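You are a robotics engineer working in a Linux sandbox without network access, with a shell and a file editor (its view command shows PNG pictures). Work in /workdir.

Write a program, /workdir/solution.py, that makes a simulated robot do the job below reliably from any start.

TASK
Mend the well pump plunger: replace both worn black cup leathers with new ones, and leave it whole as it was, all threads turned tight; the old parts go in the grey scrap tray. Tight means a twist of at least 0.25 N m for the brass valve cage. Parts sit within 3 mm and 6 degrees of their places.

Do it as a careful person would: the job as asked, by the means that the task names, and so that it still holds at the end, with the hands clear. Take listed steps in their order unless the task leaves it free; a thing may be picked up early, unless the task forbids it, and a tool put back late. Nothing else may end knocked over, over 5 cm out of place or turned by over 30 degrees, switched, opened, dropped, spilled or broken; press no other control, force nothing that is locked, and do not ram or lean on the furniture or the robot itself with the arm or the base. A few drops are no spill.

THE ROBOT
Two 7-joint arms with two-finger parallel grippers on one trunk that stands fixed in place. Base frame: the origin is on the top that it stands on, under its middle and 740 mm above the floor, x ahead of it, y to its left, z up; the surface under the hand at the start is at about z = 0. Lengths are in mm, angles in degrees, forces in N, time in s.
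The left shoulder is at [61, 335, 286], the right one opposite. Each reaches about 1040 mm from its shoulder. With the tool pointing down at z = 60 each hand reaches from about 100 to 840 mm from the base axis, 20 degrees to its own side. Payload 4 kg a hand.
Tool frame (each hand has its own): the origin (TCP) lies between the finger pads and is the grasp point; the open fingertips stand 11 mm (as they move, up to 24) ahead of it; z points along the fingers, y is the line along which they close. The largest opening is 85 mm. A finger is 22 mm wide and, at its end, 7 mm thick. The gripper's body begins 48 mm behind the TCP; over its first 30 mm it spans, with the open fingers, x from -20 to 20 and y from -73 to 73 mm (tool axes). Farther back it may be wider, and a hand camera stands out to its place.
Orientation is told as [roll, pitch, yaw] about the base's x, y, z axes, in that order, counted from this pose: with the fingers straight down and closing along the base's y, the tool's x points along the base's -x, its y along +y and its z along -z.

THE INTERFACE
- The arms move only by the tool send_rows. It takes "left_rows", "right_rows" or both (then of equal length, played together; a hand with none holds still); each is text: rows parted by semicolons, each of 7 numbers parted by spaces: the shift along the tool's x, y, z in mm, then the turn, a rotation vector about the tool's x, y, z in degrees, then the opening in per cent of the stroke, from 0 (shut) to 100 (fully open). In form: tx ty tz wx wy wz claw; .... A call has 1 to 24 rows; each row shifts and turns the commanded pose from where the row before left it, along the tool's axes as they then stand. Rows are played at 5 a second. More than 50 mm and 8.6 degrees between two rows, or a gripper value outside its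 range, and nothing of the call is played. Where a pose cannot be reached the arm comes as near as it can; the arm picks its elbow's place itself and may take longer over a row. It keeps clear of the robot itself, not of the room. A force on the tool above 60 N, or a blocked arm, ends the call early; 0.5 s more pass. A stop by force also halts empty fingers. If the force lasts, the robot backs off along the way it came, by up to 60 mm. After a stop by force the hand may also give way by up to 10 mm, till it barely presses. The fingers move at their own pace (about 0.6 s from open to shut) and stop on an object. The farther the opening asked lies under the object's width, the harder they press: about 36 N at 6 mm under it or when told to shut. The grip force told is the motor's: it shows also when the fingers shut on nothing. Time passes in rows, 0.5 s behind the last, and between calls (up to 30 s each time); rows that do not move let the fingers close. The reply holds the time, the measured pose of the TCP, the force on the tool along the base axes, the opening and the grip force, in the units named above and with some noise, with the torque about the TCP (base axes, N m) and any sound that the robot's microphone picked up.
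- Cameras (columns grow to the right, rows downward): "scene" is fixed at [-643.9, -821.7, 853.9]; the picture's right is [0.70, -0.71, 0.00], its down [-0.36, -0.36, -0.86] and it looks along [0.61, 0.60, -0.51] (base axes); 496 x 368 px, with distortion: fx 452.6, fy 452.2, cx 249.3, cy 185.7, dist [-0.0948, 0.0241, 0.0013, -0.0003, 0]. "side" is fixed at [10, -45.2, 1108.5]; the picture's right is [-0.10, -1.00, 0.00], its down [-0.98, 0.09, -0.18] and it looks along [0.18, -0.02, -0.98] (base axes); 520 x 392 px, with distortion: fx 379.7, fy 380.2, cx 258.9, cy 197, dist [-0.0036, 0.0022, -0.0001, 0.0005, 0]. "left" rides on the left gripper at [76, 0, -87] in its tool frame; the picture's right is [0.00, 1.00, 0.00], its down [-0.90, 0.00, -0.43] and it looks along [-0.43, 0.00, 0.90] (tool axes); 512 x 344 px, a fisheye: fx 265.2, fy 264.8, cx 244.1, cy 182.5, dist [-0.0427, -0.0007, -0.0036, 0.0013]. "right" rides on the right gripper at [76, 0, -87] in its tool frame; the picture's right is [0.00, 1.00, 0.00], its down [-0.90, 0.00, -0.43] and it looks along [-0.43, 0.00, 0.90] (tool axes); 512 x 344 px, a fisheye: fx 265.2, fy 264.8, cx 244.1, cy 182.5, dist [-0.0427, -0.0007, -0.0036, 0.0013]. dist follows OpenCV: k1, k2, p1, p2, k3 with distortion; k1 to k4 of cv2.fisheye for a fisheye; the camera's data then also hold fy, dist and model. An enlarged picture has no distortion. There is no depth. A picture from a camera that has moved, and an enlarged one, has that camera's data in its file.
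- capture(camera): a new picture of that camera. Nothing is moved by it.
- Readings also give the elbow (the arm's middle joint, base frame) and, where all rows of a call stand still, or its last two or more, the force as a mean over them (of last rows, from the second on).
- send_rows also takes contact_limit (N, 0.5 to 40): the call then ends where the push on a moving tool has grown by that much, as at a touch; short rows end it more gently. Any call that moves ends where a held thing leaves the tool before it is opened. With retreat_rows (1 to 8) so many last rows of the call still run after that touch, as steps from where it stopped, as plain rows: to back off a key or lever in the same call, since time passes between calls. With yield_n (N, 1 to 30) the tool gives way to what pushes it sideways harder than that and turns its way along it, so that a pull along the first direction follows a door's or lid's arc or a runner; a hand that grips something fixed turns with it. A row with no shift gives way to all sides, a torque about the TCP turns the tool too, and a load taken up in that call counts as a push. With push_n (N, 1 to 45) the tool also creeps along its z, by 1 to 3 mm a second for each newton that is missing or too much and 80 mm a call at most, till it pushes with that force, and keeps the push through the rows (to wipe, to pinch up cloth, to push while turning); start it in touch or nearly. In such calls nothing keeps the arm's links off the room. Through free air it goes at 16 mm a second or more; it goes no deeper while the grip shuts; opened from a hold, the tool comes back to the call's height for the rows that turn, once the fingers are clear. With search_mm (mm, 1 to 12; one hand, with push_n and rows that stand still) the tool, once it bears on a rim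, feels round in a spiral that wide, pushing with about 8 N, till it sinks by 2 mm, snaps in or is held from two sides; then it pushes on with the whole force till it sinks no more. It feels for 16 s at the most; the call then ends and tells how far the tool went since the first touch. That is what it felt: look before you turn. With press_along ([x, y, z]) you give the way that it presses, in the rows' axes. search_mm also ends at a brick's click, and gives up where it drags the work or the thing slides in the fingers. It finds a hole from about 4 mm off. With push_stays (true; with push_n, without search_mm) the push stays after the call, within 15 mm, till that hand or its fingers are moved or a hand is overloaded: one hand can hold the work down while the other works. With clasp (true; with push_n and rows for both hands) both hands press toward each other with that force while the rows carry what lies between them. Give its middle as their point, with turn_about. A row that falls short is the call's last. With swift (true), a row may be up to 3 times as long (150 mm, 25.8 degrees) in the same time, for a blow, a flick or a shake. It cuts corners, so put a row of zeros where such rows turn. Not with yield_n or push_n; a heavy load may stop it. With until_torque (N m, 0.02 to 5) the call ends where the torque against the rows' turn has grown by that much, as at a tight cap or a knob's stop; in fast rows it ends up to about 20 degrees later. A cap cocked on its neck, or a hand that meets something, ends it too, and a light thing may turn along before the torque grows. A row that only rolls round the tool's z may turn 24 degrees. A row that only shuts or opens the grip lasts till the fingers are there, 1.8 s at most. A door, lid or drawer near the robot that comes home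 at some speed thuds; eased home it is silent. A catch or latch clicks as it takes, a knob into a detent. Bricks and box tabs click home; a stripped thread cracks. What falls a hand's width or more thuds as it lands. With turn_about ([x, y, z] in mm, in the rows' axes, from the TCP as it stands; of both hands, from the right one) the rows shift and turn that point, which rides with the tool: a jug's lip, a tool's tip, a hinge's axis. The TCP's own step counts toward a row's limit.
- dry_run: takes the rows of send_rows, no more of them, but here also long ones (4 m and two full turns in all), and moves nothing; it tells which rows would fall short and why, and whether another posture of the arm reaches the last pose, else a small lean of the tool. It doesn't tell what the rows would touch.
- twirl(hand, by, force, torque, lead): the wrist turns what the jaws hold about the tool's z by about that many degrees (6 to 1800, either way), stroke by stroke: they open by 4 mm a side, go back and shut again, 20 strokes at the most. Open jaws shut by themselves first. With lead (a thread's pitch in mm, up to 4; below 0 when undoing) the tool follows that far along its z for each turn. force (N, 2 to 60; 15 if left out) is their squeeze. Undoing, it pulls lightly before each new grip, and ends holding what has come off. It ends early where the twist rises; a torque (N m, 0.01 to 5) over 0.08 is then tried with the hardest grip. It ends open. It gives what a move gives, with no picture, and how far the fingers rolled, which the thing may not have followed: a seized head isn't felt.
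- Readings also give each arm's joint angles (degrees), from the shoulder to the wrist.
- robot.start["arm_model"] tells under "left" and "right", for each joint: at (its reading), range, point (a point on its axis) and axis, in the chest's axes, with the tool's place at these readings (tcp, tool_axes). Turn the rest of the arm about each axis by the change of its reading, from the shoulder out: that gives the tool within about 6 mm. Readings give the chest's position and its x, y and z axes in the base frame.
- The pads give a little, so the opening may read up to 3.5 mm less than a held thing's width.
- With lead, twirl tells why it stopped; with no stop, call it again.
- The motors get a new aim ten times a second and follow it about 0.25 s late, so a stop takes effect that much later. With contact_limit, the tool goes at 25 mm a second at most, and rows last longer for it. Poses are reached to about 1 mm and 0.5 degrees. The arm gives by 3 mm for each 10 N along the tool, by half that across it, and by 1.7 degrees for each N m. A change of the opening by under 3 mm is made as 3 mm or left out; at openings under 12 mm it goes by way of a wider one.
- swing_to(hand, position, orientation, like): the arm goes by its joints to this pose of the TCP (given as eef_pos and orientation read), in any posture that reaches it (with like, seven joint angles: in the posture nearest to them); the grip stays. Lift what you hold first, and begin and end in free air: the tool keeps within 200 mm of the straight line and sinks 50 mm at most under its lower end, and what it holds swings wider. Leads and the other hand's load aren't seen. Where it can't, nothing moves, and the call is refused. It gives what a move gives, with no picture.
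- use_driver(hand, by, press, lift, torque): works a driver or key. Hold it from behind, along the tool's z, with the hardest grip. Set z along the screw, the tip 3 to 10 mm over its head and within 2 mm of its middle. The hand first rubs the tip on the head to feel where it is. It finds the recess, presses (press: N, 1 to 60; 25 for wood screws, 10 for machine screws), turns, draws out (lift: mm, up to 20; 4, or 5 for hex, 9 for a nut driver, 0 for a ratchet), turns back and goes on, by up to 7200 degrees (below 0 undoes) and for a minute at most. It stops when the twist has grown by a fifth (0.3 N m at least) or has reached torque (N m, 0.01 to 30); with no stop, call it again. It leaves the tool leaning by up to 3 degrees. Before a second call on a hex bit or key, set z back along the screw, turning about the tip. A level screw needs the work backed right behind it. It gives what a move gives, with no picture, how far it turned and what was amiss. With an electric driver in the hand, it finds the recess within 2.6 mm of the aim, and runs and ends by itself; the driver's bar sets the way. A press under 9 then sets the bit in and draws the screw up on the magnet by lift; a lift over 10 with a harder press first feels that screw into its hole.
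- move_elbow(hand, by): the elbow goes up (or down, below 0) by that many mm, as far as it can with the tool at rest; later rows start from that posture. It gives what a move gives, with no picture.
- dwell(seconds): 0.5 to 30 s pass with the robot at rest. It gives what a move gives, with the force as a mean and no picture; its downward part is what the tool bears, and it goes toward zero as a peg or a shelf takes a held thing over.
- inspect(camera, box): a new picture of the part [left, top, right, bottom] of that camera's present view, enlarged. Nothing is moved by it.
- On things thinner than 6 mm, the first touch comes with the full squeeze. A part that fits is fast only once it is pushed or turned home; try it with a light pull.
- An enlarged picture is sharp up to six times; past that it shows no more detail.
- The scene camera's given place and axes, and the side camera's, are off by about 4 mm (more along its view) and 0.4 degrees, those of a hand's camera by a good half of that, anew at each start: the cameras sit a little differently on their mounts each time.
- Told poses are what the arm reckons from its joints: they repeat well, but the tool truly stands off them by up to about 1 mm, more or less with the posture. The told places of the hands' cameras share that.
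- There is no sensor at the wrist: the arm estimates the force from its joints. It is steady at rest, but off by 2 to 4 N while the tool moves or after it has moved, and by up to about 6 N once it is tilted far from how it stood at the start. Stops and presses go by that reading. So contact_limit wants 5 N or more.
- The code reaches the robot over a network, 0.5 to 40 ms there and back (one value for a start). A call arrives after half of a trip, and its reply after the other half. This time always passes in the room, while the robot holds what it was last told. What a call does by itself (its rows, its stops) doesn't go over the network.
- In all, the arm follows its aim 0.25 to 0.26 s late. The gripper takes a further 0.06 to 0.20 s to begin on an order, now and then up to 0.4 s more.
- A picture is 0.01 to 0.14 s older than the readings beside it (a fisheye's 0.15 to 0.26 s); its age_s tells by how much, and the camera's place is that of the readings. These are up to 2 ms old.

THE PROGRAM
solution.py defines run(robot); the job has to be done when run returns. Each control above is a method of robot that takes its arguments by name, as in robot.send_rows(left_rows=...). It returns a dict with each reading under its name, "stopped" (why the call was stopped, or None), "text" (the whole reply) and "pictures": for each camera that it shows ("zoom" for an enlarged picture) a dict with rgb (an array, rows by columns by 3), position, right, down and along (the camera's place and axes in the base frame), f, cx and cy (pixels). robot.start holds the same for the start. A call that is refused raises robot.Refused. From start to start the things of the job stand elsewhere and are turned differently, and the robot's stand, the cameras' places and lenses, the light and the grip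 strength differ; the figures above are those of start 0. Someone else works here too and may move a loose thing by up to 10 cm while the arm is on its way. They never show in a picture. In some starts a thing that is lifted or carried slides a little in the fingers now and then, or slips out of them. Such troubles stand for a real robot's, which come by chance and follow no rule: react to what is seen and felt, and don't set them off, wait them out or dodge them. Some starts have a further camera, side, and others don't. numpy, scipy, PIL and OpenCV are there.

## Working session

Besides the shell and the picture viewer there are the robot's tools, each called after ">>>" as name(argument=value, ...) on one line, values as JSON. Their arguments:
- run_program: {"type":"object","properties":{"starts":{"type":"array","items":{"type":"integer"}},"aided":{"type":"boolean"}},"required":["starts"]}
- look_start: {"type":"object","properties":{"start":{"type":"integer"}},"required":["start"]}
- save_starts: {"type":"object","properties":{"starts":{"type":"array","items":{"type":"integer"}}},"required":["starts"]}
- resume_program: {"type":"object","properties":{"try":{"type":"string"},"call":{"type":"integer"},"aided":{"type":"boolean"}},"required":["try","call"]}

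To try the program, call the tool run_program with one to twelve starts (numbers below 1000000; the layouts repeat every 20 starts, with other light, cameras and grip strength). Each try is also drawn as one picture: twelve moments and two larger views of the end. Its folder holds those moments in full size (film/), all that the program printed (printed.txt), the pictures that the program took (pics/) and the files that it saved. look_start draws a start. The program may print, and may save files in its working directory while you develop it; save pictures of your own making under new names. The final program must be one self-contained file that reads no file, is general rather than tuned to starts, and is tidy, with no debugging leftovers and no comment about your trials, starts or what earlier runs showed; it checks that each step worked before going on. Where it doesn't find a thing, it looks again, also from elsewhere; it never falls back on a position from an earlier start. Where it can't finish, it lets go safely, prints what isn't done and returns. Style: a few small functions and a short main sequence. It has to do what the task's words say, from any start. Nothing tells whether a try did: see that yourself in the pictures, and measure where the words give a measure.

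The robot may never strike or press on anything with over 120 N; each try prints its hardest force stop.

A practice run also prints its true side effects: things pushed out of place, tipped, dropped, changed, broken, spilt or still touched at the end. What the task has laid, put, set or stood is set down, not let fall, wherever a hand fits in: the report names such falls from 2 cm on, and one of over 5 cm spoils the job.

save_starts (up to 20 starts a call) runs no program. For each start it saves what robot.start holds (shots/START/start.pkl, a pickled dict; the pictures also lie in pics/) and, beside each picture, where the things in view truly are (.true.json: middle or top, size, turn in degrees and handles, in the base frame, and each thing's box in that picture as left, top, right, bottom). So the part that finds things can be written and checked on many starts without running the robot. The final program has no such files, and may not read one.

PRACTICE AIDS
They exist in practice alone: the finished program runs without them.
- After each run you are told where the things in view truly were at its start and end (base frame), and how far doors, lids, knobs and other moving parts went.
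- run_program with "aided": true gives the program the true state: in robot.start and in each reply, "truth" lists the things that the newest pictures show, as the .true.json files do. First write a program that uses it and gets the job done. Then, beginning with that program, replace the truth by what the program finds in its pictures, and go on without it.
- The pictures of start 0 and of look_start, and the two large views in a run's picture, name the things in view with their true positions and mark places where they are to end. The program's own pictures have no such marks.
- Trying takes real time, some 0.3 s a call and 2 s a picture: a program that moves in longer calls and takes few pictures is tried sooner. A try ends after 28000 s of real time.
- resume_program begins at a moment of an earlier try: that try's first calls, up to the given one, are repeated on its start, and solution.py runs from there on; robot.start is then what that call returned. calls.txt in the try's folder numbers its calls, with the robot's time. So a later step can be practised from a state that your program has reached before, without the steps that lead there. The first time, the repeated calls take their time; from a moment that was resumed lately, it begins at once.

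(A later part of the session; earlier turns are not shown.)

>>> run_program(starts=[0])

```text
start 0: the program ran to its end; ended at 0 s after 8 calls; force stops 0; side effects: none; picture: runs/002_start0/film.png
truly, at the start (base frame, mm): new tan cup leather middle [100.0, 64.0, 9.0], turned -162.0 degrees; bronze spacer middle [210.0, -50.0, 64.0], turned -90.0 degrees; new tan cup leather middle [396.0, 136.0, 9.0], turned 112.0 degrees; brass valve cage middle [210.0, -50.0, 109.0], turned -90.0 degrees; worn black cup leather middle [210.0, -50.0, 57.0], turned -90.0 degrees; worn black cup leather middle [210.0, -50.0, 84.0], turned -90.0 degrees; well scrap top [220.0, -300.0, 4.0], turned -90.0 degrees; pump plunger leaflet middle [561.0, 25.0, 133.0], turned -95.0 degrees; tallow crock middle [600.0, -510.0, 36.0], turned -90.0 degrees; grey scrap tray middle [220.0, -300.0, 17.0], turned -90.0 degrees; pump cylinder middle [610.0, 400.0, 135.0], turned -90.0 degrees
truly, at the end (base frame, mm): new tan cup leather middle [100.0, 64.0, 9.0], turned -162.0 degrees; bronze spacer middle [210.0, -50.0, 64.0], turned -90.0 degrees; new tan cup leather middle [396.0, 136.0, 9.0], turned 112.0 degrees; brass valve cage middle [210.0, -50.0, 109.0], turned -90.0 degrees; worn black cup leather middle [210.0, -50.0, 57.0], turned -90.0 degrees; worn black cup leather middle [210.0, -50.0, 84.0], turned -90.0 degrees; well scrap top [220.0, -300.0, 4.0], turned -90.0 degrees; pump plunger leaflet middle [561.0, 25.0, 133.0], turned -95.0 degrees; tallow crock middle [600.0, -510.0, 36.0], turned -90.0 degrees; grey scrap tray middle [220.0, -300.0, 17.0], turned -90.0 degrees; pump cylinder middle [610.0, 400.0, 135.0], turned -90.0 degrees
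3.25 times; it has an f, cx and cy of its own
{'position': array([  10. ,  -45.2, 1108.5]), 'right': array([-0.0951, -0.9955,  0.    ]), 'down': array([-0.9794,  0.0936, -0.179 ]), 'along': array([ 0.1782, -0.017 , -0.9839]), 'f': 1232.9, 'cx': 386.5, 'cy': 616.0, 'age_s': 0.027} (392, 520, 3)
0.45 times; it has an f, cx and cy of its own
{'position': array([ 380. , -295.8,  431.9]), 'right': array([ 7.e-04,  1.e+00, -2.e-04]), 'down': array([ 9.019e-01, -6.000e-04,  4.319e-01]), 'along': array([ 4.319e-01, -4.000e-04, -9.019e-01]), 'f': 119.4, 'cx': 255.8, 'cy': 255.8, 'age_s': 0.252} (512, 512, 3)
['Refused', 'start']
```

```bash
cd /workdir; ls -R runs/002_start0; cat runs/002_start0/calls.txt; cat runs/002_start0/printed.txt
```

```text
runs/002_start0:
calls.txt
film
film.png
pics
printed.txt
solution.py

runs/002_start0/film:
00_0s.png
01_0s.png
02_0s.png
03_0s.png
04_0s.png
05_0s.png
06_0s.png
07_0s.png
08_0s.png
09_0s.png
10_0s.png
11_0s.png

runs/002_start0/pics:
000_left.json
000_left.png
000_right.json
000_right.png
000_scene.json
000_scene.png
000_side.json
000_side.png
001_zoom.json
001_zoom.png
002_zoom.json
002_zoom.png
003_zoom.json
003_zoom.png
004_zoom.json
004_zoom.png
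005_zoom.json
005_zoom.png
006_zoom.json
006_zoom.png
007_zoom.json
007_zoom.png
008_zoom.json
008_zoom.png
1 0.1 s inspect
2 0.1 s inspect
3 0.1 s inspect
4 0.2 s inspect
5 0.2 s inspect
6 0.2 s inspect
7 0.3 s inspect
8 0.3 s inspect
3.25 times; it has an f, cx and cy of its own
{'position': array([  10. ,  -45.2, 1108.5]), 'right': array([-0.0951, -0.9955,  0.    ]), 'down': array([-0.9794,  0.0936, -0.179 ]), 'along': array([ 0.1782, -0.017 , -0.9839]), 'f': 1232.9, 'cx': 386.5, 'cy': 616.0, 'age_s': 0.027} (392, 520, 3)
0.45 times; it has an f, cx and cy of its own
{'position': array([ 380. , -295.8,  431.9]), 'right': array([ 7.e-04,  1.e+00, -2.e-04]), 'down': array([ 9.019e-01, -6.000e-04,  4.319e-01]), 'along': array([ 4.319e-01, -4.000e-04, -9.019e-01]), 'f': 119.4, 'cx': 255.8, 'cy': 255.8, 'age_s': 0.252} (512, 512, 3)
['Refused', 'start']
```

View /workdir/pics/m_scene.png

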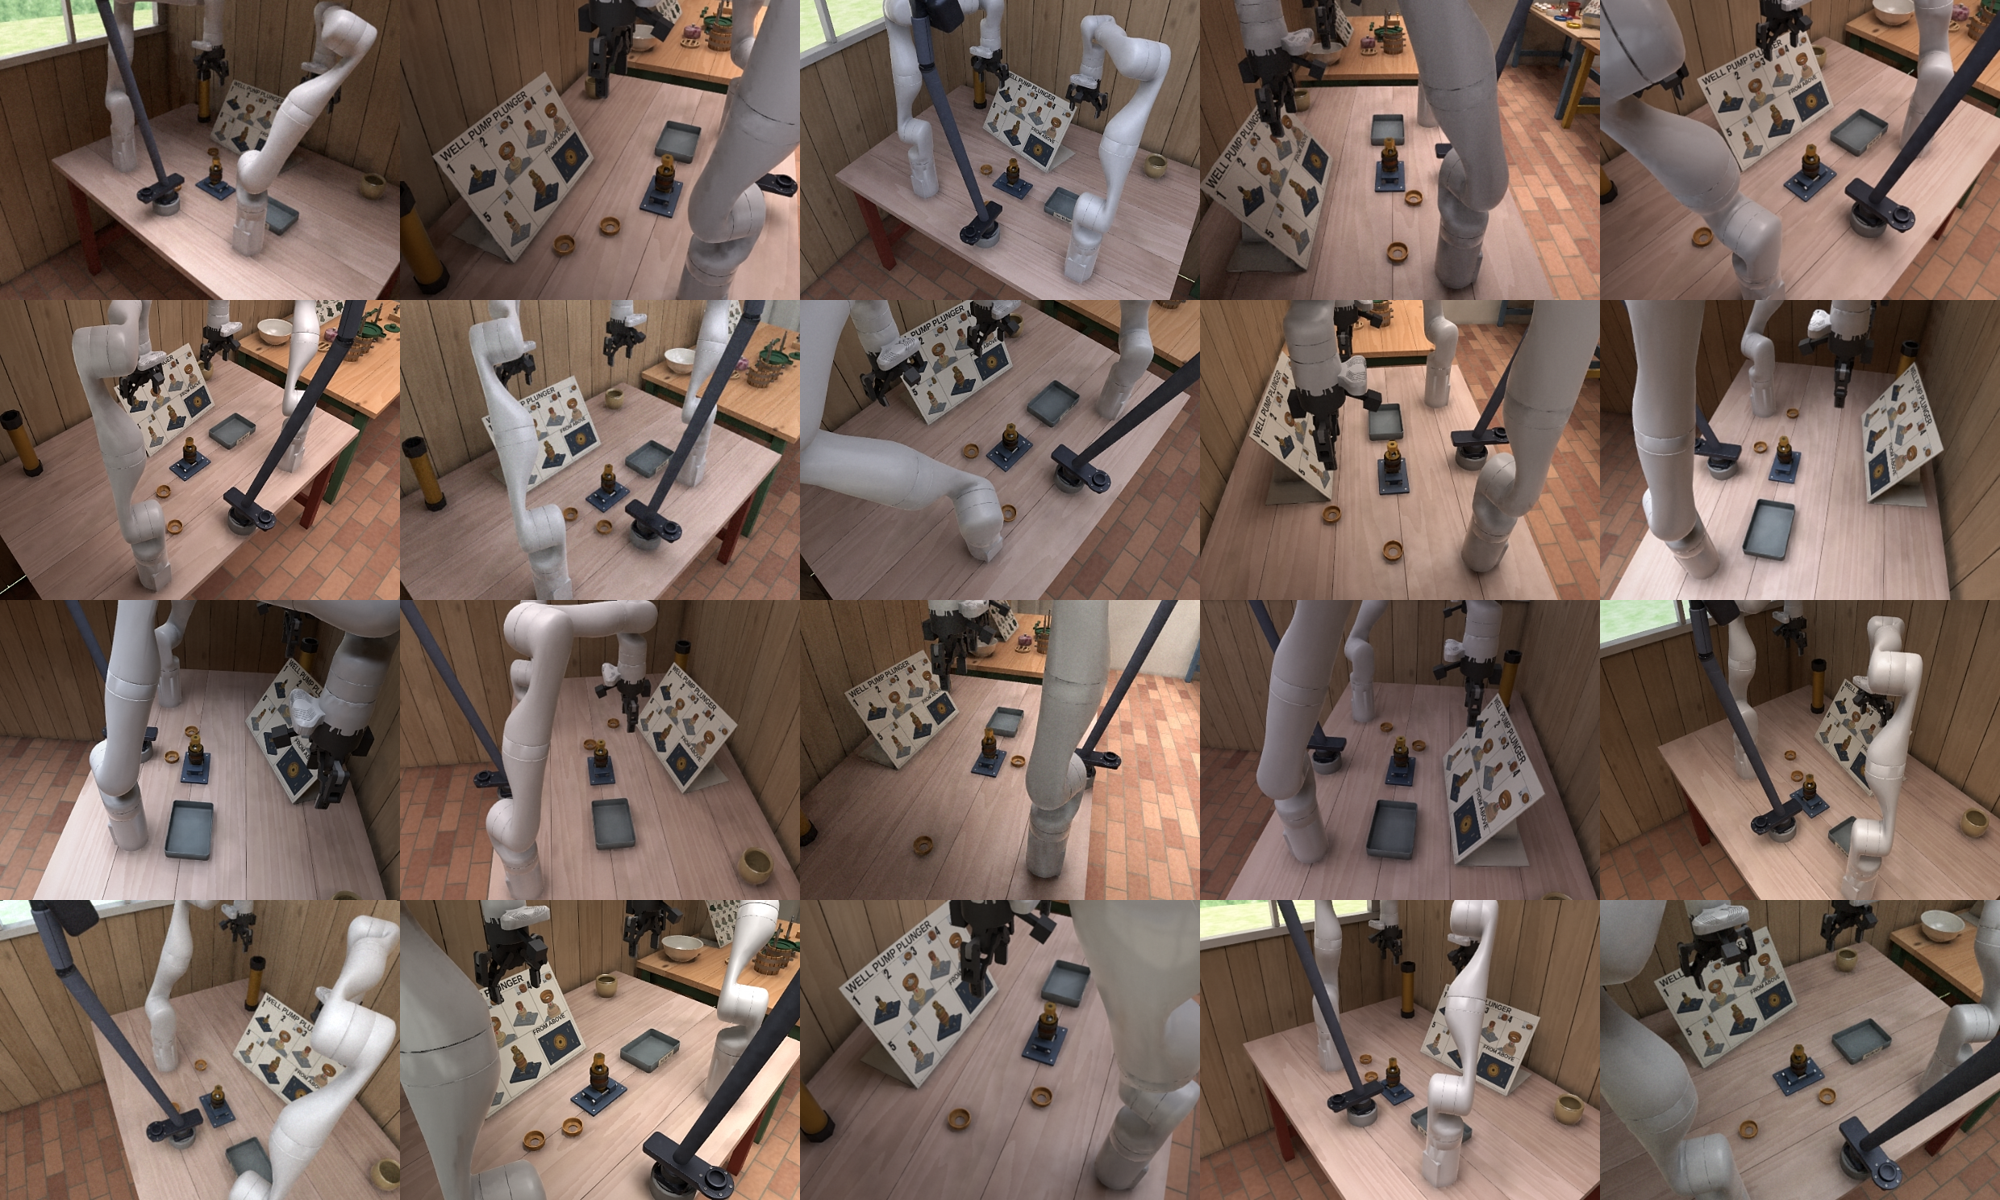

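View /workdir/pics/m_side.png

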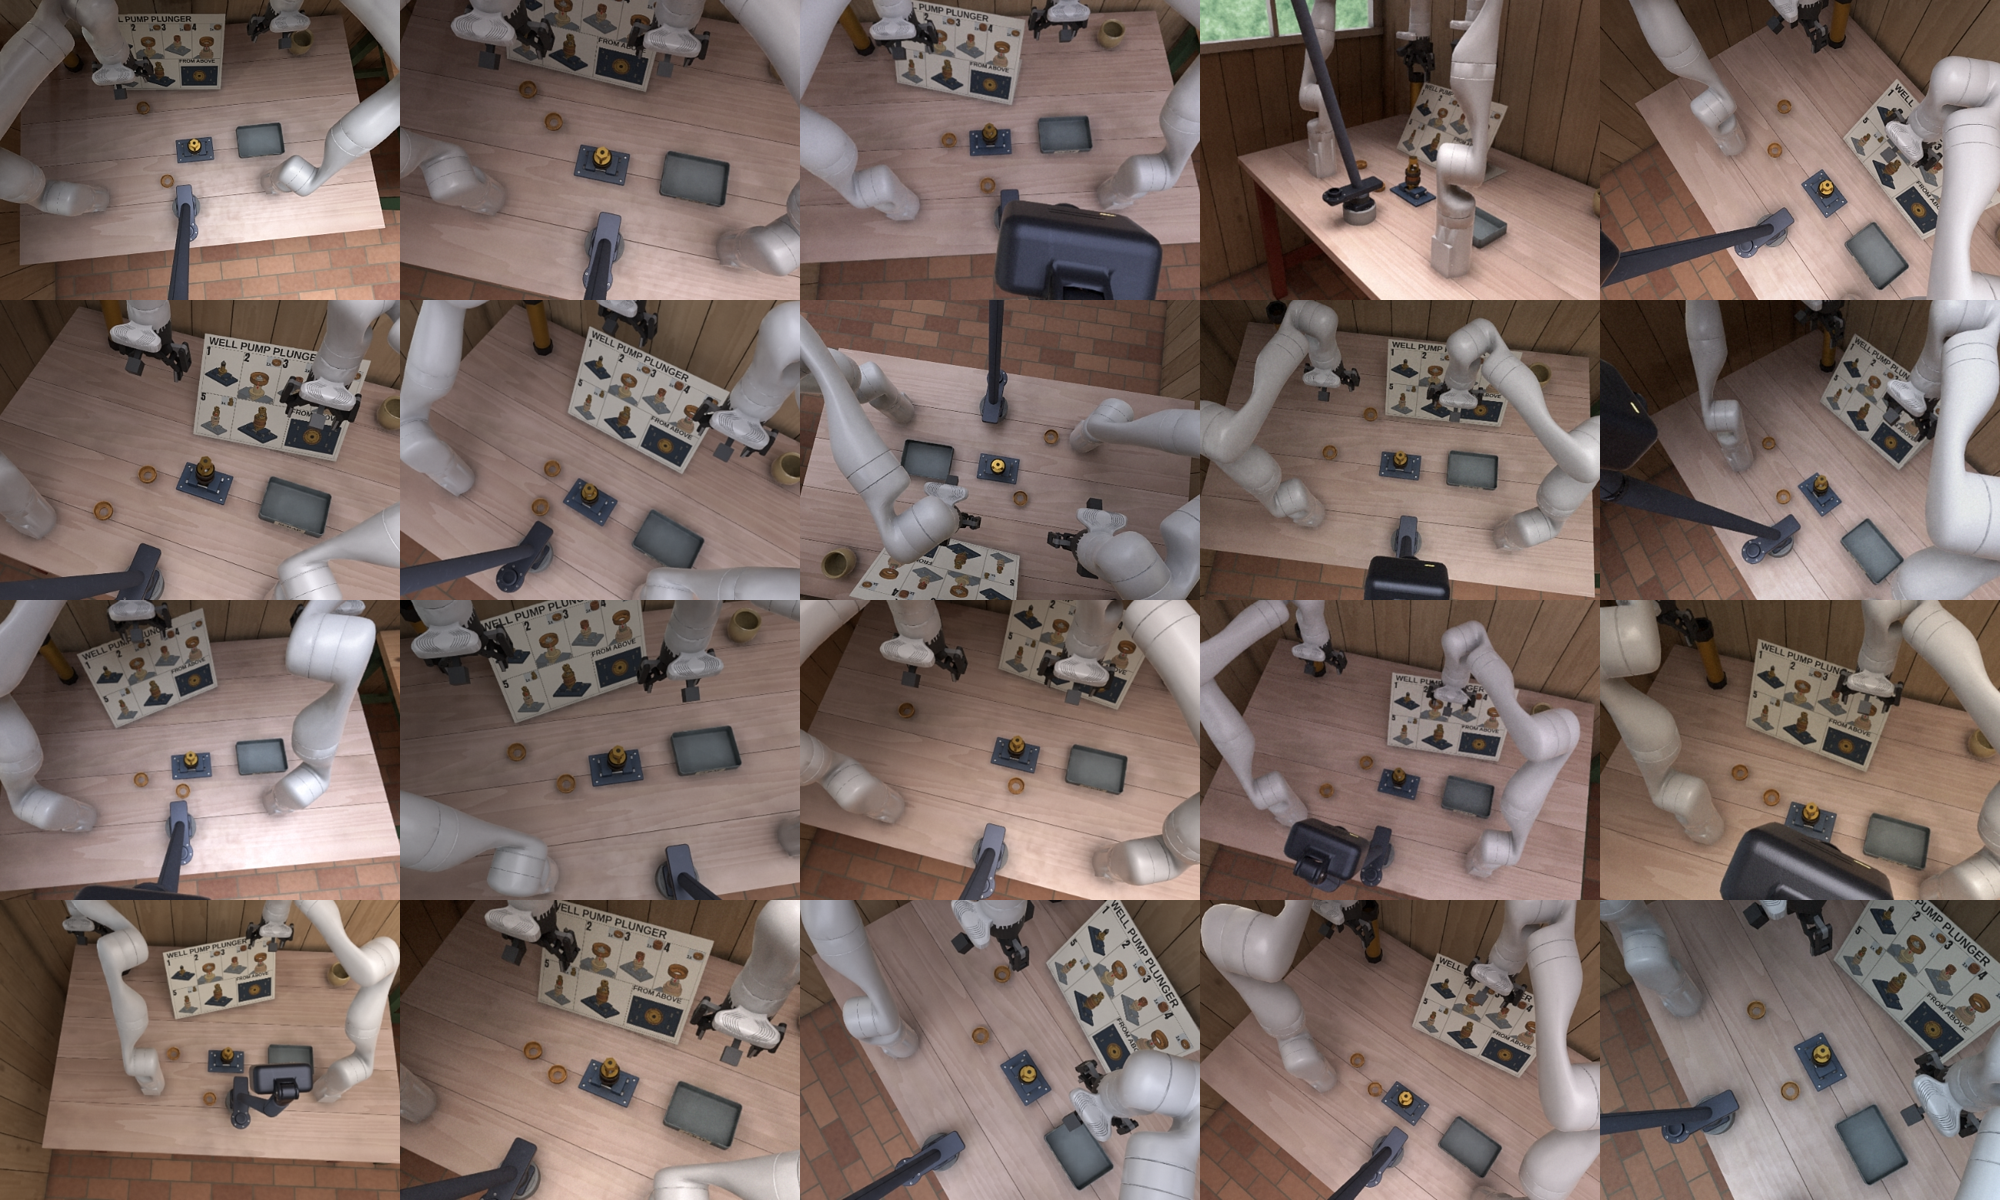

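```bash
cd /workdir; cat > mont.py <<'E'
import sys
from PIL import Image
def mont(files,out,cols=2,scale=1.0):
    ims=[Image.open(f).convert('RGB') for f in files]
    ims=[i.resize((int(i.width*scale),int(i.height*scale)),Image.LANCZOS) for i in ims]
    w=max(i.width for i in ims);h=max(i.height for i in ims)
    rows=(len(ims)+cols-1)//cols
    m=Image.new('RGB',(cols*w,rows*h))
    for k,i in enumerate(ims): m.paste(i,((k%cols)*w,(k//cols)*h))
    m.save(out)
if __name__=='__main__':
    mont(sys.argv[4:],sys.argv[1],int(sys.argv[2]),float(sys.argv[3]))
E
python3 mont.py pics/a.png 4 1 runs/002_start0/pics/00[1-8]_zoom.png
```

```text
(no output)
```

View /workdir/pics/a.png

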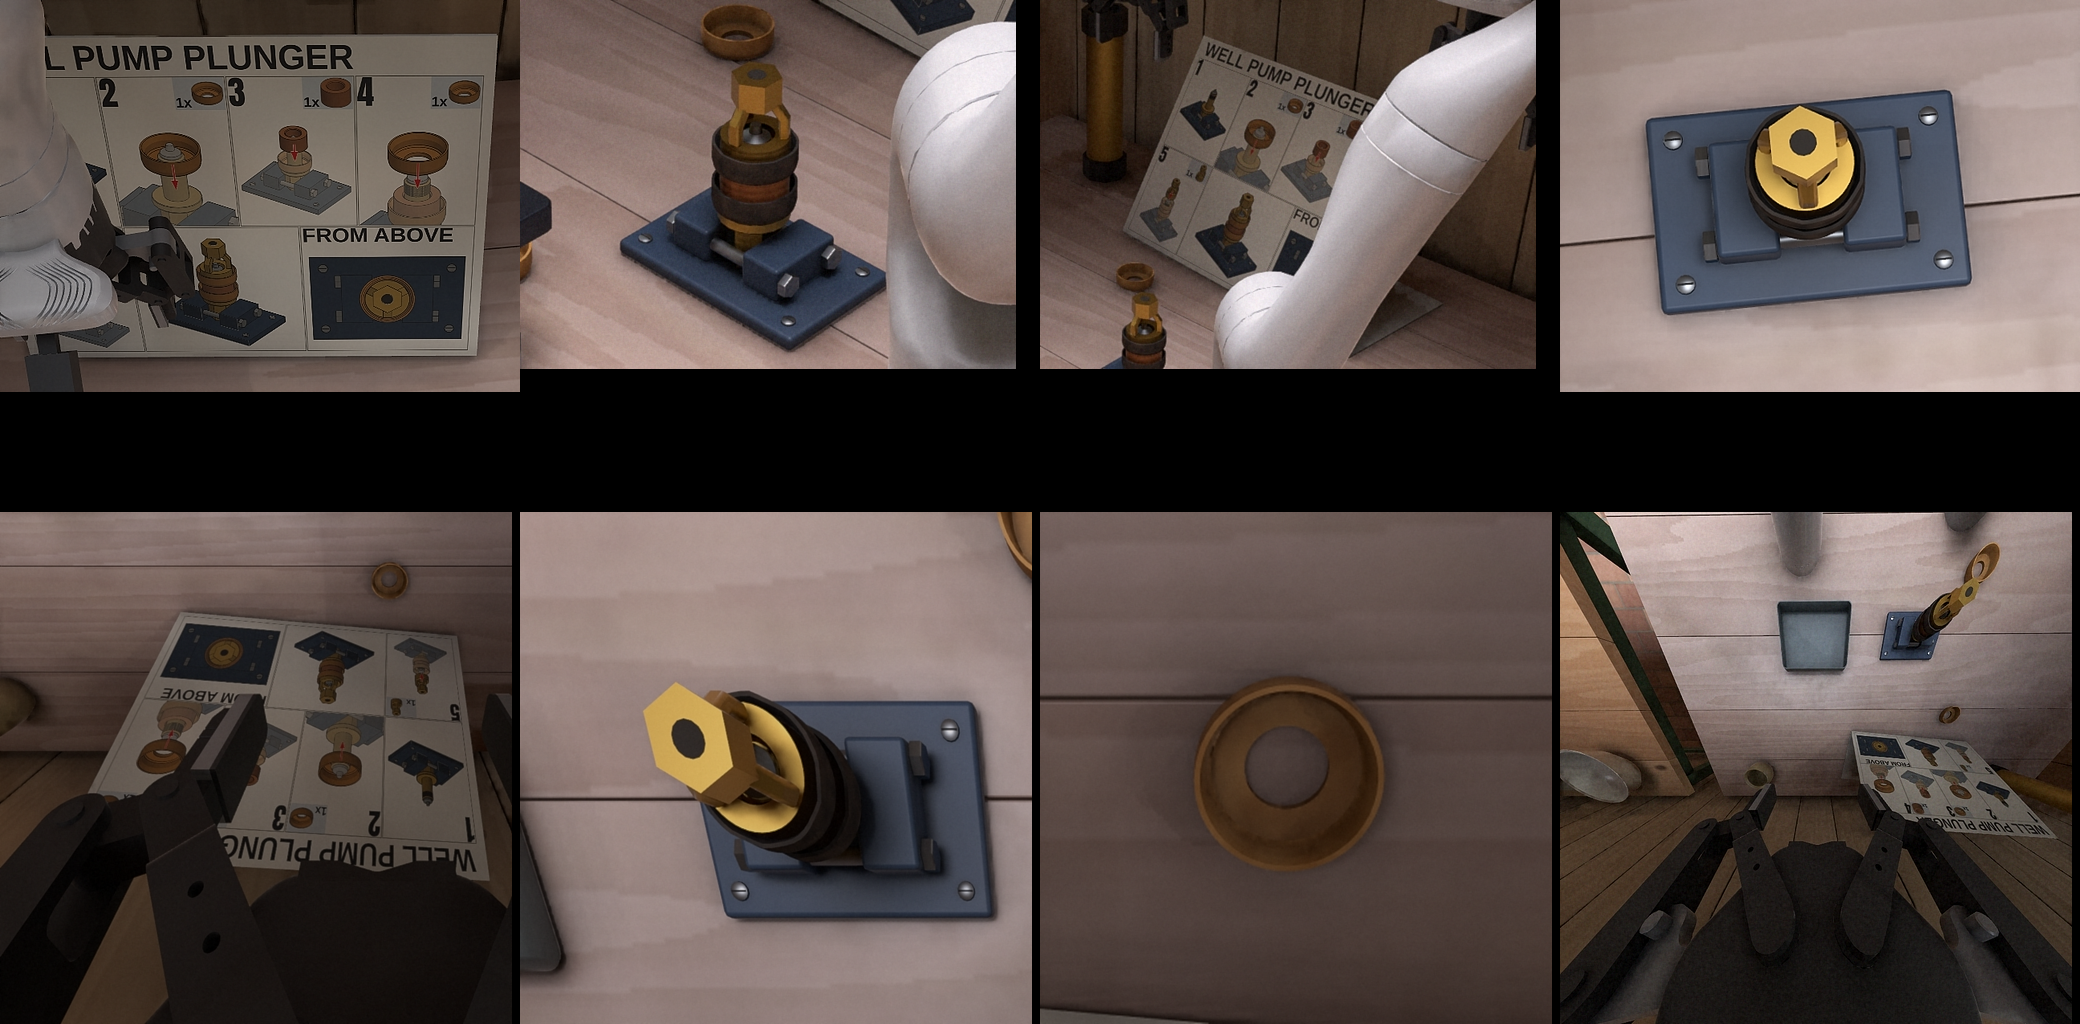

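```bash
cd /workdir; cat > solution.py <<'E'
import numpy as np
def run(robot):
    # leaflet, start 6 side
    for box in ([215,25,420,235],[228,50,290,125],[275,65,335,140],[315,80,375,155],[350,100,410,175],[215,110,280,180],[265,125,335,200]):
        robot.inspect(camera='side',box=box)
    robot.inspect(camera='scene',box=[235,205,280,260])
E

```

```text
(no output)
```

>>> run_program(starts=[6])

```text
start 6: the program ran to its end; ended at 0 s after 8 calls; force stops 0; side effects: none; picture: runs/003_start6/film.png
truly, at the start (base frame, mm): new tan cup leather middle [236.0, 105.0, 9.0], turned 5.0 degrees; bronze spacer middle [210.0, -50.0, 64.0], turned -90.0 degrees; new tan cup leather middle [118.0, 66.0, 9.0], turned -47.0 degrees; brass valve cage middle [210.0, -50.0, 109.0], turned -90.0 degrees; worn black cup leather middle [210.0, -50.0, 57.0], turned -90.0 degrees; worn black cup leather middle [210.0, -50.0, 84.0], turned -90.0 degrees; well scrap top [220.0, -300.0, 4.0], turned -90.0 degrees; pump plunger leaflet middle [526.0, -34.0, 133.0], turned -90.0 degrees; grey scrap tray middle [220.0, -300.0, 17.0], turned -90.0 degrees; pump cylinder middle [610.0, 400.0, 135.0], turned -90.0 degrees
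truly, at the end (base frame, mm): new tan cup leather middle [236.0, 105.0, 9.0], turned 5.0 degrees; bronze spacer middle [210.0, -50.0, 64.0], turned -90.0 degrees; new tan cup leather middle [118.0, 66.0, 9.0], turned -47.0 degrees; brass valve cage middle [210.0, -50.0, 109.0], turned -90.0 degrees; worn black cup leather middle [210.0, -50.0, 57.0], turned -90.0 degrees; worn black cup leather middle [210.0, -50.0, 84.0], turned -90.0 degrees; well scrap top [220.0, -300.0, 4.0], turned -90.0 degrees; pump plunger leaflet middle [526.0, -34.0, 133.0], turned -90.0 degrees; grey scrap tray middle [220.0, -300.0, 17.0], turned -90.0 degrees; pump cylinder middle [610.0, 400.0, 135.0], turned -90.0 degrees
```

```bash
cd /workdir; python3 mont.py pics/a.png 4 1 runs/003_start6/pics/00[1-8]_zoom.png
```

```text
(no output)
```

View /workdir/pics/a.png

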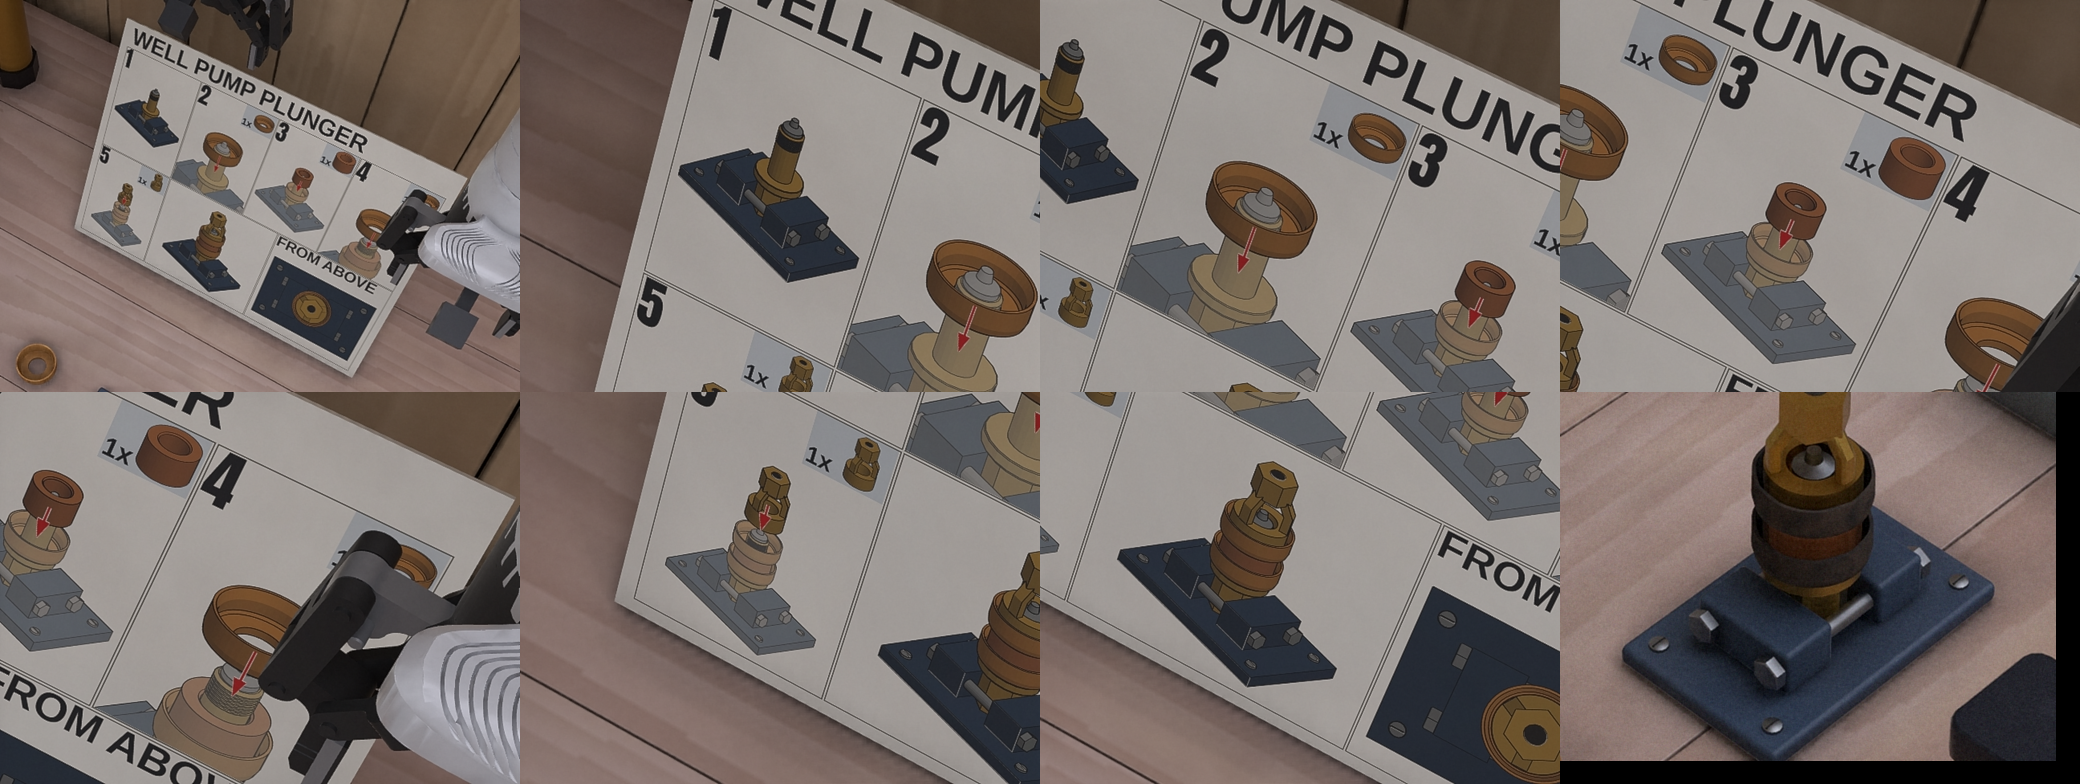

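```bash
cd /workdir; mkdir -p dev; cat > dev/lib0.py <<'E'
import numpy as np, time
from scipy.spatial.transform import Rotation as Rot
R0=np.diag([-1.,1,-1])
def ori(rpy): return Rot.from_euler('xyz',rpy,degrees=True).as_matrix()@R0
def down(yaw): return ori([0,0,yaw])
class Arm:
    def __init__(s,robot,name,st):
        s.robot,s.name,s.st=robot,name,st
        s.claw=min(100,st['r'][name+'_opening']/0.85)
    def get(s,k): return s.st['r'][s.name+'_'+k]
    @property
    def p(s): return np.array(s.get('eef_pos'))
    @property
    def R(s): return ori(s.get('orientation'))
    def show(s,tag=''):
        r=s.st['r']
        print(f"{tag:14s} t={r['t']} p={s.get('eef_pos')} o={s.get('orientation')} F={s.get('wrist_force')} M={s.get('moment')} open={s.get('opening')} g={s.get('grasp_force')} q={s.get('joint angles')} stop={r['stopped']}")
    def rows(s,rows,tag='',**kw):
        txt='; '.join(' '.join(f'{v:.3f}' for v in r) for r in rows)
        t0=time.time()
        r=s.robot.send_rows(**{s.name+'_rows':txt},**kw)
        s.st['r']=r; s.claw=rows[-1][6]; s.show(tag)
        extra=[l for l in r['text'].split('\n') if not l.startswith(('left_','right_','t:','chest'))]
        if extra: print('     ',extra)
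        return r
    def call(s,f,tag='',**kw):
        r=getattr(s.robot,f)(**kw); s.st['r']=r; s.show(tag or f)
        extra=[l for l in r['text'].split('\n') if not l.startswith(('left_','right_','t:','chest'))]
        if extra: print('     ',extra)
        return r
    def go(s,p,R=None,step=40,claw=None,tag='go',**kw):
        p0,Rs=s.p,s.R
        R=Rs if R is None else R
        rv=Rot.from_matrix(Rs.T@R).as_rotvec()
        d=np.array(p,float)-p0
        n=int(max(1,np.ceil(np.linalg.norm(d)/step),np.ceil(np.degrees(np.linalg.norm(rv))/8.4)))
        c=s.claw if claw is None else claw
        rows=[];Rc=Rs
        for i in range(n):
            rows.append([*(Rc.T@d/n),*np.degrees(rv/n),c]); Rc=Rc@Rot.from_rotvec(rv/n).as_matrix()
        for i in range(0,n,24): r=s.rows(rows[i:i+24],tag,**kw)
        return r
    def grip(s,mm,tag='grip'): return s.rows([[0,0,0,0,0,0,min(100,mm/0.85)]],tag)
def project(pic,P):
    d=np.atleast_2d(P)-pic['position']
    x,y,z=d@pic['right'],d@pic['down'],d@pic['along']
    fy=pic.get('fy',pic['f'])
    if pic.get('model')=='fisheye':
        r=np.hypot(x,y)+1e-9; th=np.arctan2(r,z); k=pic['dist']
        td=th*(1+k[0]*th**2+k[1]*th**4+k[2]*th**6+k[3]*th**8)
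        return np.c_[pic['cx']+pic['f']*td*x/r,pic['cy']+fy*td*y/r]
    x,y=x/z,y/z
    if 'dist' in pic:
        k=pic['dist'];r2=x*x+y*y;g=1+k[0]*r2+k[1]*r2**2+k[4]*r2**3
        x,y=x*g+2*k[2]*x*y+k[3]*(r2+2*x*x),y*g+k[2]*(r2+2*y*y)+2*k[3]*x*y
    return np.c_[pic['cx']+pic['f']*x,pic['cy']+fy*y]
def zoom(robot,pic,cam,P,rad):
    P=np.array(P,float)
    c=project(pic,P)[0]; h=pic['f']*rad/np.linalg.norm(P-pic['position'])
    box=[int(c[0]-h),int(c[1]-h),int(c[0]+h),int(c[1]+h)]
    H,W=pic['rgb'].shape[:2]
    box=[max(0,box[0]),max(0,box[1]),min(W,box[2]),min(H,box[3])]
    r=robot.inspect(camera=cam,box=box)
    print('zoom',cam,box,r['text'])
    return r['pictures']['zoom']
E
cat > dev/e1.py <<'E'
def run(robot):
    st={'r':robot.start}
    L,Rr=Arm(robot,'left',st),Arm(robot,'right',st)
    tr=robot.start['truth']; print(type(tr)); 
    cage=[t for t in tr if t['name']=='brass valve cage'][0]['centre']
    c=np.array(cage[:2])
    t0=time.time()
    r=L.go([300,330,330],down(0)); print(time.time()-t0, list(r['pictures']), r.keys())
    print(r['text'])
    r=Rr.go([*c,330],down(0))
    r=Rr.go([*c,200],down(0))
    pic=robot.capture(camera='right')['pictures']['right']
    zoom(robot,pic,'right',[*c,110],45)
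    for yaw in (45,90,135,180,225,270):
        r=Rr.go([*c,200],down(yaw),tag=f'yaw{yaw}')
        pic=robot.capture(camera='right')['pictures']['right']
        zoom(robot,pic,'right',[*c,110],45)
    print(robot.dry_run(right_rows='0 0 0 0 0 90 100; 0 0 0 0 0 -200 100')['text'])
E
cat dev/lib0.py dev/e1.py > solution.py
```

```text
(no output)
```

>>> run_program(starts=[0], aided=true)

```text
start 0: the program ran to its end; ended at 14 s after 24 calls; force stops 0; side effects: none; picture: runs/004_start0/film.png
truly, at the start (base frame, mm): new tan cup leather middle [100.0, 64.0, 9.0], turned -162.0 degrees; bronze spacer middle [210.0, -50.0, 64.0], turned -90.0 degrees; new tan cup leather middle [396.0, 136.0, 9.0], turned 112.0 degrees; brass valve cage middle [210.0, -50.0, 109.0], turned -90.0 degrees; worn black cup leather middle [210.0, -50.0, 57.0], turned -90.0 degrees; worn black cup leather middle [210.0, -50.0, 84.0], turned -90.0 degrees; well scrap top [220.0, -300.0, 4.0], turned -90.0 degrees; pump plunger leaflet middle [561.0, 25.0, 133.0], turned -95.0 degrees; tallow crock middle [600.0, -510.0, 36.0], turned -90.0 degrees; grey scrap tray middle [220.0, -300.0, 17.0], turned -90.0 degrees; pump cylinder middle [610.0, 400.0, 135.0], turned -90.0 degrees
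truly, at the end (base frame, mm): new tan cup leather middle [100.0, 64.0, 9.0], turned -162.0 degrees; bronze spacer middle [210.0, -50.0, 64.0], turned -90.0 degrees; new tan cup leather middle [396.0, 136.0, 9.0], turned 112.0 degrees; brass valve cage middle [210.0, -50.0, 109.0], turned -90.0 degrees; worn black cup leather middle [210.0, -50.0, 57.0], turned -90.0 degrees; worn black cup leather middle [210.0, -50.0, 84.0], turned -90.0 degrees; well scrap top [220.0, -300.0, 4.0], turned -90.0 degrees; grey scrap tray middle [220.0, -300.0, 17.0], turned -90.0 degrees; pump cylinder middle [610.0, 400.0, 135.0], turned -90.0 degrees; pump plunger leaflet middle [561.0, 25.0, 133.0], turned -95.0 degrees
 116.8, 33.2, 61.4, 125.6] stop=None
      ["right joints allow a turn about the tool's z of: [340.0, -100.0]"]
zoom right [182, 109, 306, 233] 3.92 times; it has an f, cx and cy of its own
yaw90          t=9.5 p=[210.3, -49.9, 199.7] o=[0.0, 0.0, 90.4] F=[1.0, -0.1, -0.6] M=[0.0, 0.21, -0.05] open=85.1 g=0.2 q=[3.9, 40.3, -90.5, 116.6, 43.4, 70.4, 158.1] stop=None
      ["right joints allow a turn about the tool's z of: [360.0, -50.0]"]
zoom right [182, 110, 306, 234] 3.93 times; it has an f, cx and cy of its own
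yaw135         t=11.3 p=[209.2, -50.1, 200.4] o=[0.1, 0.0, 134.7] F=[1.0, -0.1, -0.5] M=[-0.03, 0.18, -0.07] open=85.1 g=0.1 q=[14.5, 69.7, -116.3, 116.8, 59.4, 102.4, 175.3] stop=None
      ["right joints allow a turn about the tool's z of: [360.0, -10.0]"]
zoom right [181, 109, 304, 233] 3.94 times; it has an f, cx and cy of its own
yaw180         t=12.3 p=[206.9, -51.2, 198.7] o=[-0.3, 0.2, 145.7] F=[1.2, -0.8, 0.2] M=[-0.02, 0.3, -0.08] open=85.1 g=0.1 q=[22.7, 80.6, -127.6, 117.7, 61.8, 117.4, 175.3] stop=None
      ['right hand out of reach, approached as far as the arm can: row 2 (row 2: joint 6, 7 at its end (1 is at the shoulder); short by 3.0 mm and 4.0 degrees)', "right joints allow a turn about the tool's z of: [360.0, 0.0]"]
zoom right [178, 108, 303, 233] 3.88 times; it has an f, cx and cy of its own
yaw225         t=13.1 p=[206.2, -51.9, 199.0] o=[-0.3, 0.3, 146.2] F=[1.8, -1.2, -0.1] M=[0.08, 0.47, -0.05] open=85.1 g=0.1 q=[22.8, 80.4, -127.6, 117.9, 61.6, 117.4, 175.5] stop=None
      ['right hand out of reach, approached as far as the arm can: row 1 (row 1: joint 6, 7 at its end (1 is at the shoulder); short by 1.0 mm and 8.0 degrees)', "right joints allow a turn about the tool's z of: [360.0, 0.0]"]
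zoom right [176, 107, 301, 232] 3.88 times; it has an f, cx and cy of its own
yaw270         t=13.9 p=[204.9, -52.0, 198.8] o=[-0.3, 0.4, 146.8] F=[1.7, -0.9, -0.7] M=[0.07, 0.36, -0.04] open=85.1 g=0.0 q=[23.0, 80.4, -127.6, 118.0, 61.5, 117.3, 175.6] stop=None
      ['right hand out of reach, approached as far as the arm can: row 1 (row 1: joint 6, 7 at its end (1 is at the shoulder); short by 2.0 mm and 8.0 degrees)', "right joints allow a turn about the tool's z of: [360.0, 0.0]"]
zoom right [175, 106, 300, 231] 3.87 times; it has an f, cx and cy of its own
right hand would fall short: row 2 (row 2: joint 6, 7 at its end (1 is at the shoulder); short by 2.0 mm and 109.0 degrees; another posture of the arm reaches the last pose)
```

```bash
cd /workdir; d=$(ls -d runs/* | tail -1); cat $d/printed.txt; ls $d/pics
```

```text
<class 'list'>
go             t=2.1 p=[300.2, 329.9, 330.2] o=[-0.1, 0.0, 0.0] F=[-1.4, -0.3, -0.9] M=[0.09, -0.26, 0.09] open=85.1 g=0.1 q=[21.7, -10.4, 17.8, 111.1, 3.1, 78.8, 175.3] stop=None
      ["left joints allow a turn about the tool's z of: [0.0, -360.0]"]
1.731713056564331 [] dict_keys(['stopped', 'text', 't', 'left_eef_pos', 'left_orientation', 'left_wrist_force', 'left_moment', 'left_opening', 'left_grasp_force', 'left_joint angles', 'left_elbow', 'right_eef_pos', 'right_orientation', 'right_wrist_force', 'right_moment', 'right_opening', 'right_grasp_force', 'right_joint angles', 'right_elbow', "left joints allow a turn about the tool's z of", 'chest position', 'chest axes', 'truth', 'pictures'])
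t: 2.1
left_eef_pos: [300.2, 329.9, 330.2]
left_orientation: [-0.1, 0.0, 0.0]
left_wrist_force: [-1.4, -0.3, -0.9]
left_moment: [0.09, -0.26, 0.09]
left_opening: 85.1
left_grasp_force: 0.1
left_joint angles: [21.7, -10.4, 17.8, 111.1, 3.1, 78.8, 175.3]
left_elbow: [-6.9, 363.2, 699.9]
right_eef_pos: [456.1, -295.5, 344.3]
right_orientation: [0.0, 0.0, 0.0]
right_wrist_force: [0.2, 0.0, 0.1]
right_moment: [-0.01, 0.06, 0.02]
right_opening: 85.1
right_grasp_force: 0.0
right_joint angles: [-43.2, 28.2, -76.7, 84.7, 27.4, 88.4, 147.4]
right_elbow: [193.9, -470.1, 659.2]
left joints allow a turn about the tool's z of: [0.0, -360.0]
chest position: [-0.1, 0.1, 285.7]
chest axes: [[1.0, 0.0, 0.0], [0.0, 1.0, 0.0], [0.0, 0.0, 1.0]]
go             t=4.6 p=[210.0, -49.6, 329.9] o=[-0.1, -0.1, 0.0] F=[1.5, 0.1, -0.3] M=[-0.05, 0.2, 0.0] open=85.1 g=0.1 q=[-5.6, 10.9, -77.8, 99.3, 11.0, 78.7, 105.8] stop=None
      ["right joints allow a turn about the tool's z of: [290.0, -130.0]"]
go             t=5.9 p=[209.2, -49.8, 200.3] o=[-0.2, 0.0, 0.1] F=[0.2, -0.3, 0.3] M=[0.01, -0.01, 0.04] open=85.1 g=0.0 q=[10.1, 21.3, -66.2, 116.6, 23.4, 56.9, 92.0] stop=None
      ["right joints allow a turn about the tool's z of: [290.0, -140.0]"]
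zoom right [182, 110, 306, 234] 3.93 times; it has an f, cx and cy of its own
yaw45          t=7.7 p=[211.1, -50.3, 199.8] o=[0.5, -0.1, 44.7] F=[1.6, -0.1, -0.2] M=[-0.02, 0.35, -0.01] open=85.1 g=0.0 q=[4.0, 29.7, -79.5, 116.8, 33.2, 61.4, 125.6] stop=None
      ["right joints allow a turn about the tool's z of: [340.0, -100.0]"]
zoom right [182, 109, 306, 233] 3.92 times; it has an f, cx and cy of its own
yaw90          t=9.5 p=[210.3, -49.9, 199.7] o=[0.0, 0.0, 90.4] F=[1.0, -0.1, -0.6] M=[0.0, 0.21, -0.05] open=85.1 g=0.2 q=[3.9, 40.3, -90.5, 116.6, 43.4, 70.4, 158.1] stop=None
      ["right joints allow a turn about the tool's z of: [360.0, -50.0]"]
zoom right [182, 110, 306, 234] 3.93 times; it has an f, cx and cy of its own
yaw135         t=11.3 p=[209.2, -50.1, 200.4] o=[0.1, 0.0, 134.7] F=[1.0, -0.1, -0.5] M=[-0.03, 0.18, -0.07] open=85.1 g=0.1 q=[14.5, 69.7, -116.3, 116.8, 59.4, 102.4, 175.3] stop=None
      ["right joints allow a turn about the tool's z of: [360.0, -10.0]"]
zoom right [181, 109, 304, 233] 3.94 times; it has an f, cx and cy of its own
yaw180         t=12.3 p=[206.9, -51.2, 198.7] o=[-0.3, 0.2, 145.7] F=[1.2, -0.8, 0.2] M=[-0.02, 0.3, -0.08] open=85.1 g=0.1 q=[22.7, 80.6, -127.6, 117.7, 61.8, 117.4, 175.3] stop=None
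      ['right hand out of reach, approached as far as the arm can: row 2 (row 2: joint 6, 7 at its end (1 is at the shoulder); short by 3.0 mm and 4.0 degrees)', "right joints allow a turn about the tool's z of: [360.0, 0.0]"]
zoom right [178, 108, 303, 233] 3.88 times; it has an f, cx and cy of its own
yaw225         t=13.1 p=[206.2, -51.9, 199.0] o=[-0.3, 0.3, 146.2] F=[1.8, -1.2, -0.1] M=[0.08, 0.47, -0.05] open=85.1 g=0.1 q=[22.8, 80.4, -127.6, 117.9, 61.6, 117.4, 175.5] stop=None
      ['right hand out of reach, approached as far as the arm can: row 1 (row 1: joint 6, 7 at its end (1 is at the shoulder); short by 1.0 mm and 8.0 degrees)', "right joints allow a turn about the tool's z of: [360.0, 0.0]"]
zoom right [176, 107, 301, 232] 3.88 times; it has an f, cx and cy of its own
yaw270         t=13.9 p=[204.9, -52.0, 198.8] o=[-0.3, 0.4, 146.8] F=[1.7, -0.9, -0.7] M=[0.07, 0.36, -0.04] open=85.1 g=0.0 q=[23.0, 80.4, -127.6, 118.0, 61.5, 117.3, 175.6] stop=None
      ['right hand out of reach, approached as far as the arm can: row 1 (row 1: joint 6, 7 at its end (1 is at the shoulder); short by 2.0 mm and 8.0 degrees)', "right joints allow a turn about the tool's z of: [360.0, 0.0]"]
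zoom right [175, 106, 300, 231] 3.87 times; it has an f, cx and cy of its own
right hand would fall short: row 2 (row 2: joint 6, 7 at its end (1 is at the shoulder); short by 2.0 mm and 109.0 degrees; another posture of the arm reaches the last pose)
000_left.json
000_left.png
000_right.json
000_right.png
000_scene.json
000_scene.png
000_side.json
000_side.png
005_right.json
005_right.png
006_zoom.json
006_zoom.png
008_right.json
008_right.png
009_zoom.json
009_zoom.png
011_right.json
011_right.png
012_zoom.json
012_zoom.png
015_right.json
015_right.png
016_zoom.json
016_zoom.png
018_right.json
018_right.png
019_zoom.json
019_zoom.png
021_right.json
021_right.png
022_zoom.json
022_zoom.png
024_right.json
024_right.png
025_zoom.json
025_zoom.png
```

```bash
cd /workdir; d=runs/004_start0/pics; python3 mont.py pics/a.png 4 1 $d/005_right.png $d/006_zoom.png $d/008_right.png $d/009_zoom.png $d/011_right.png $d/012_zoom.png $d/015_right.png $d/016_zoom.png; cat $d/005_right.json; echo; cat $d/006_zoom.json
```

```text
{"position": [133.5, -49.9, 287.4], "right": [-0.0003, 1.0, -0.0027], "down": [0.9025, 0.0014, 0.4308], "along": [0.4308, -0.0023, -0.9025], "f": 265.2, "cx": 244.1, "cy": 182.5, "fy": 264.8, "dist": [-0.0427, -0.0007, -0.0036, 0.0013], "model": "fisheye", "age_s": 0.238}
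{"position": [133.6, -50.0, 287.3], "right": [-0.0002, 1.0, -0.0022], "down": [0.9023, 0.0011, 0.431], "along": [0.431, -0.002, -0.9023], "f": 1041.1, "cx": 256.4, "cy": 300.9, "age_s": 0.244}
```

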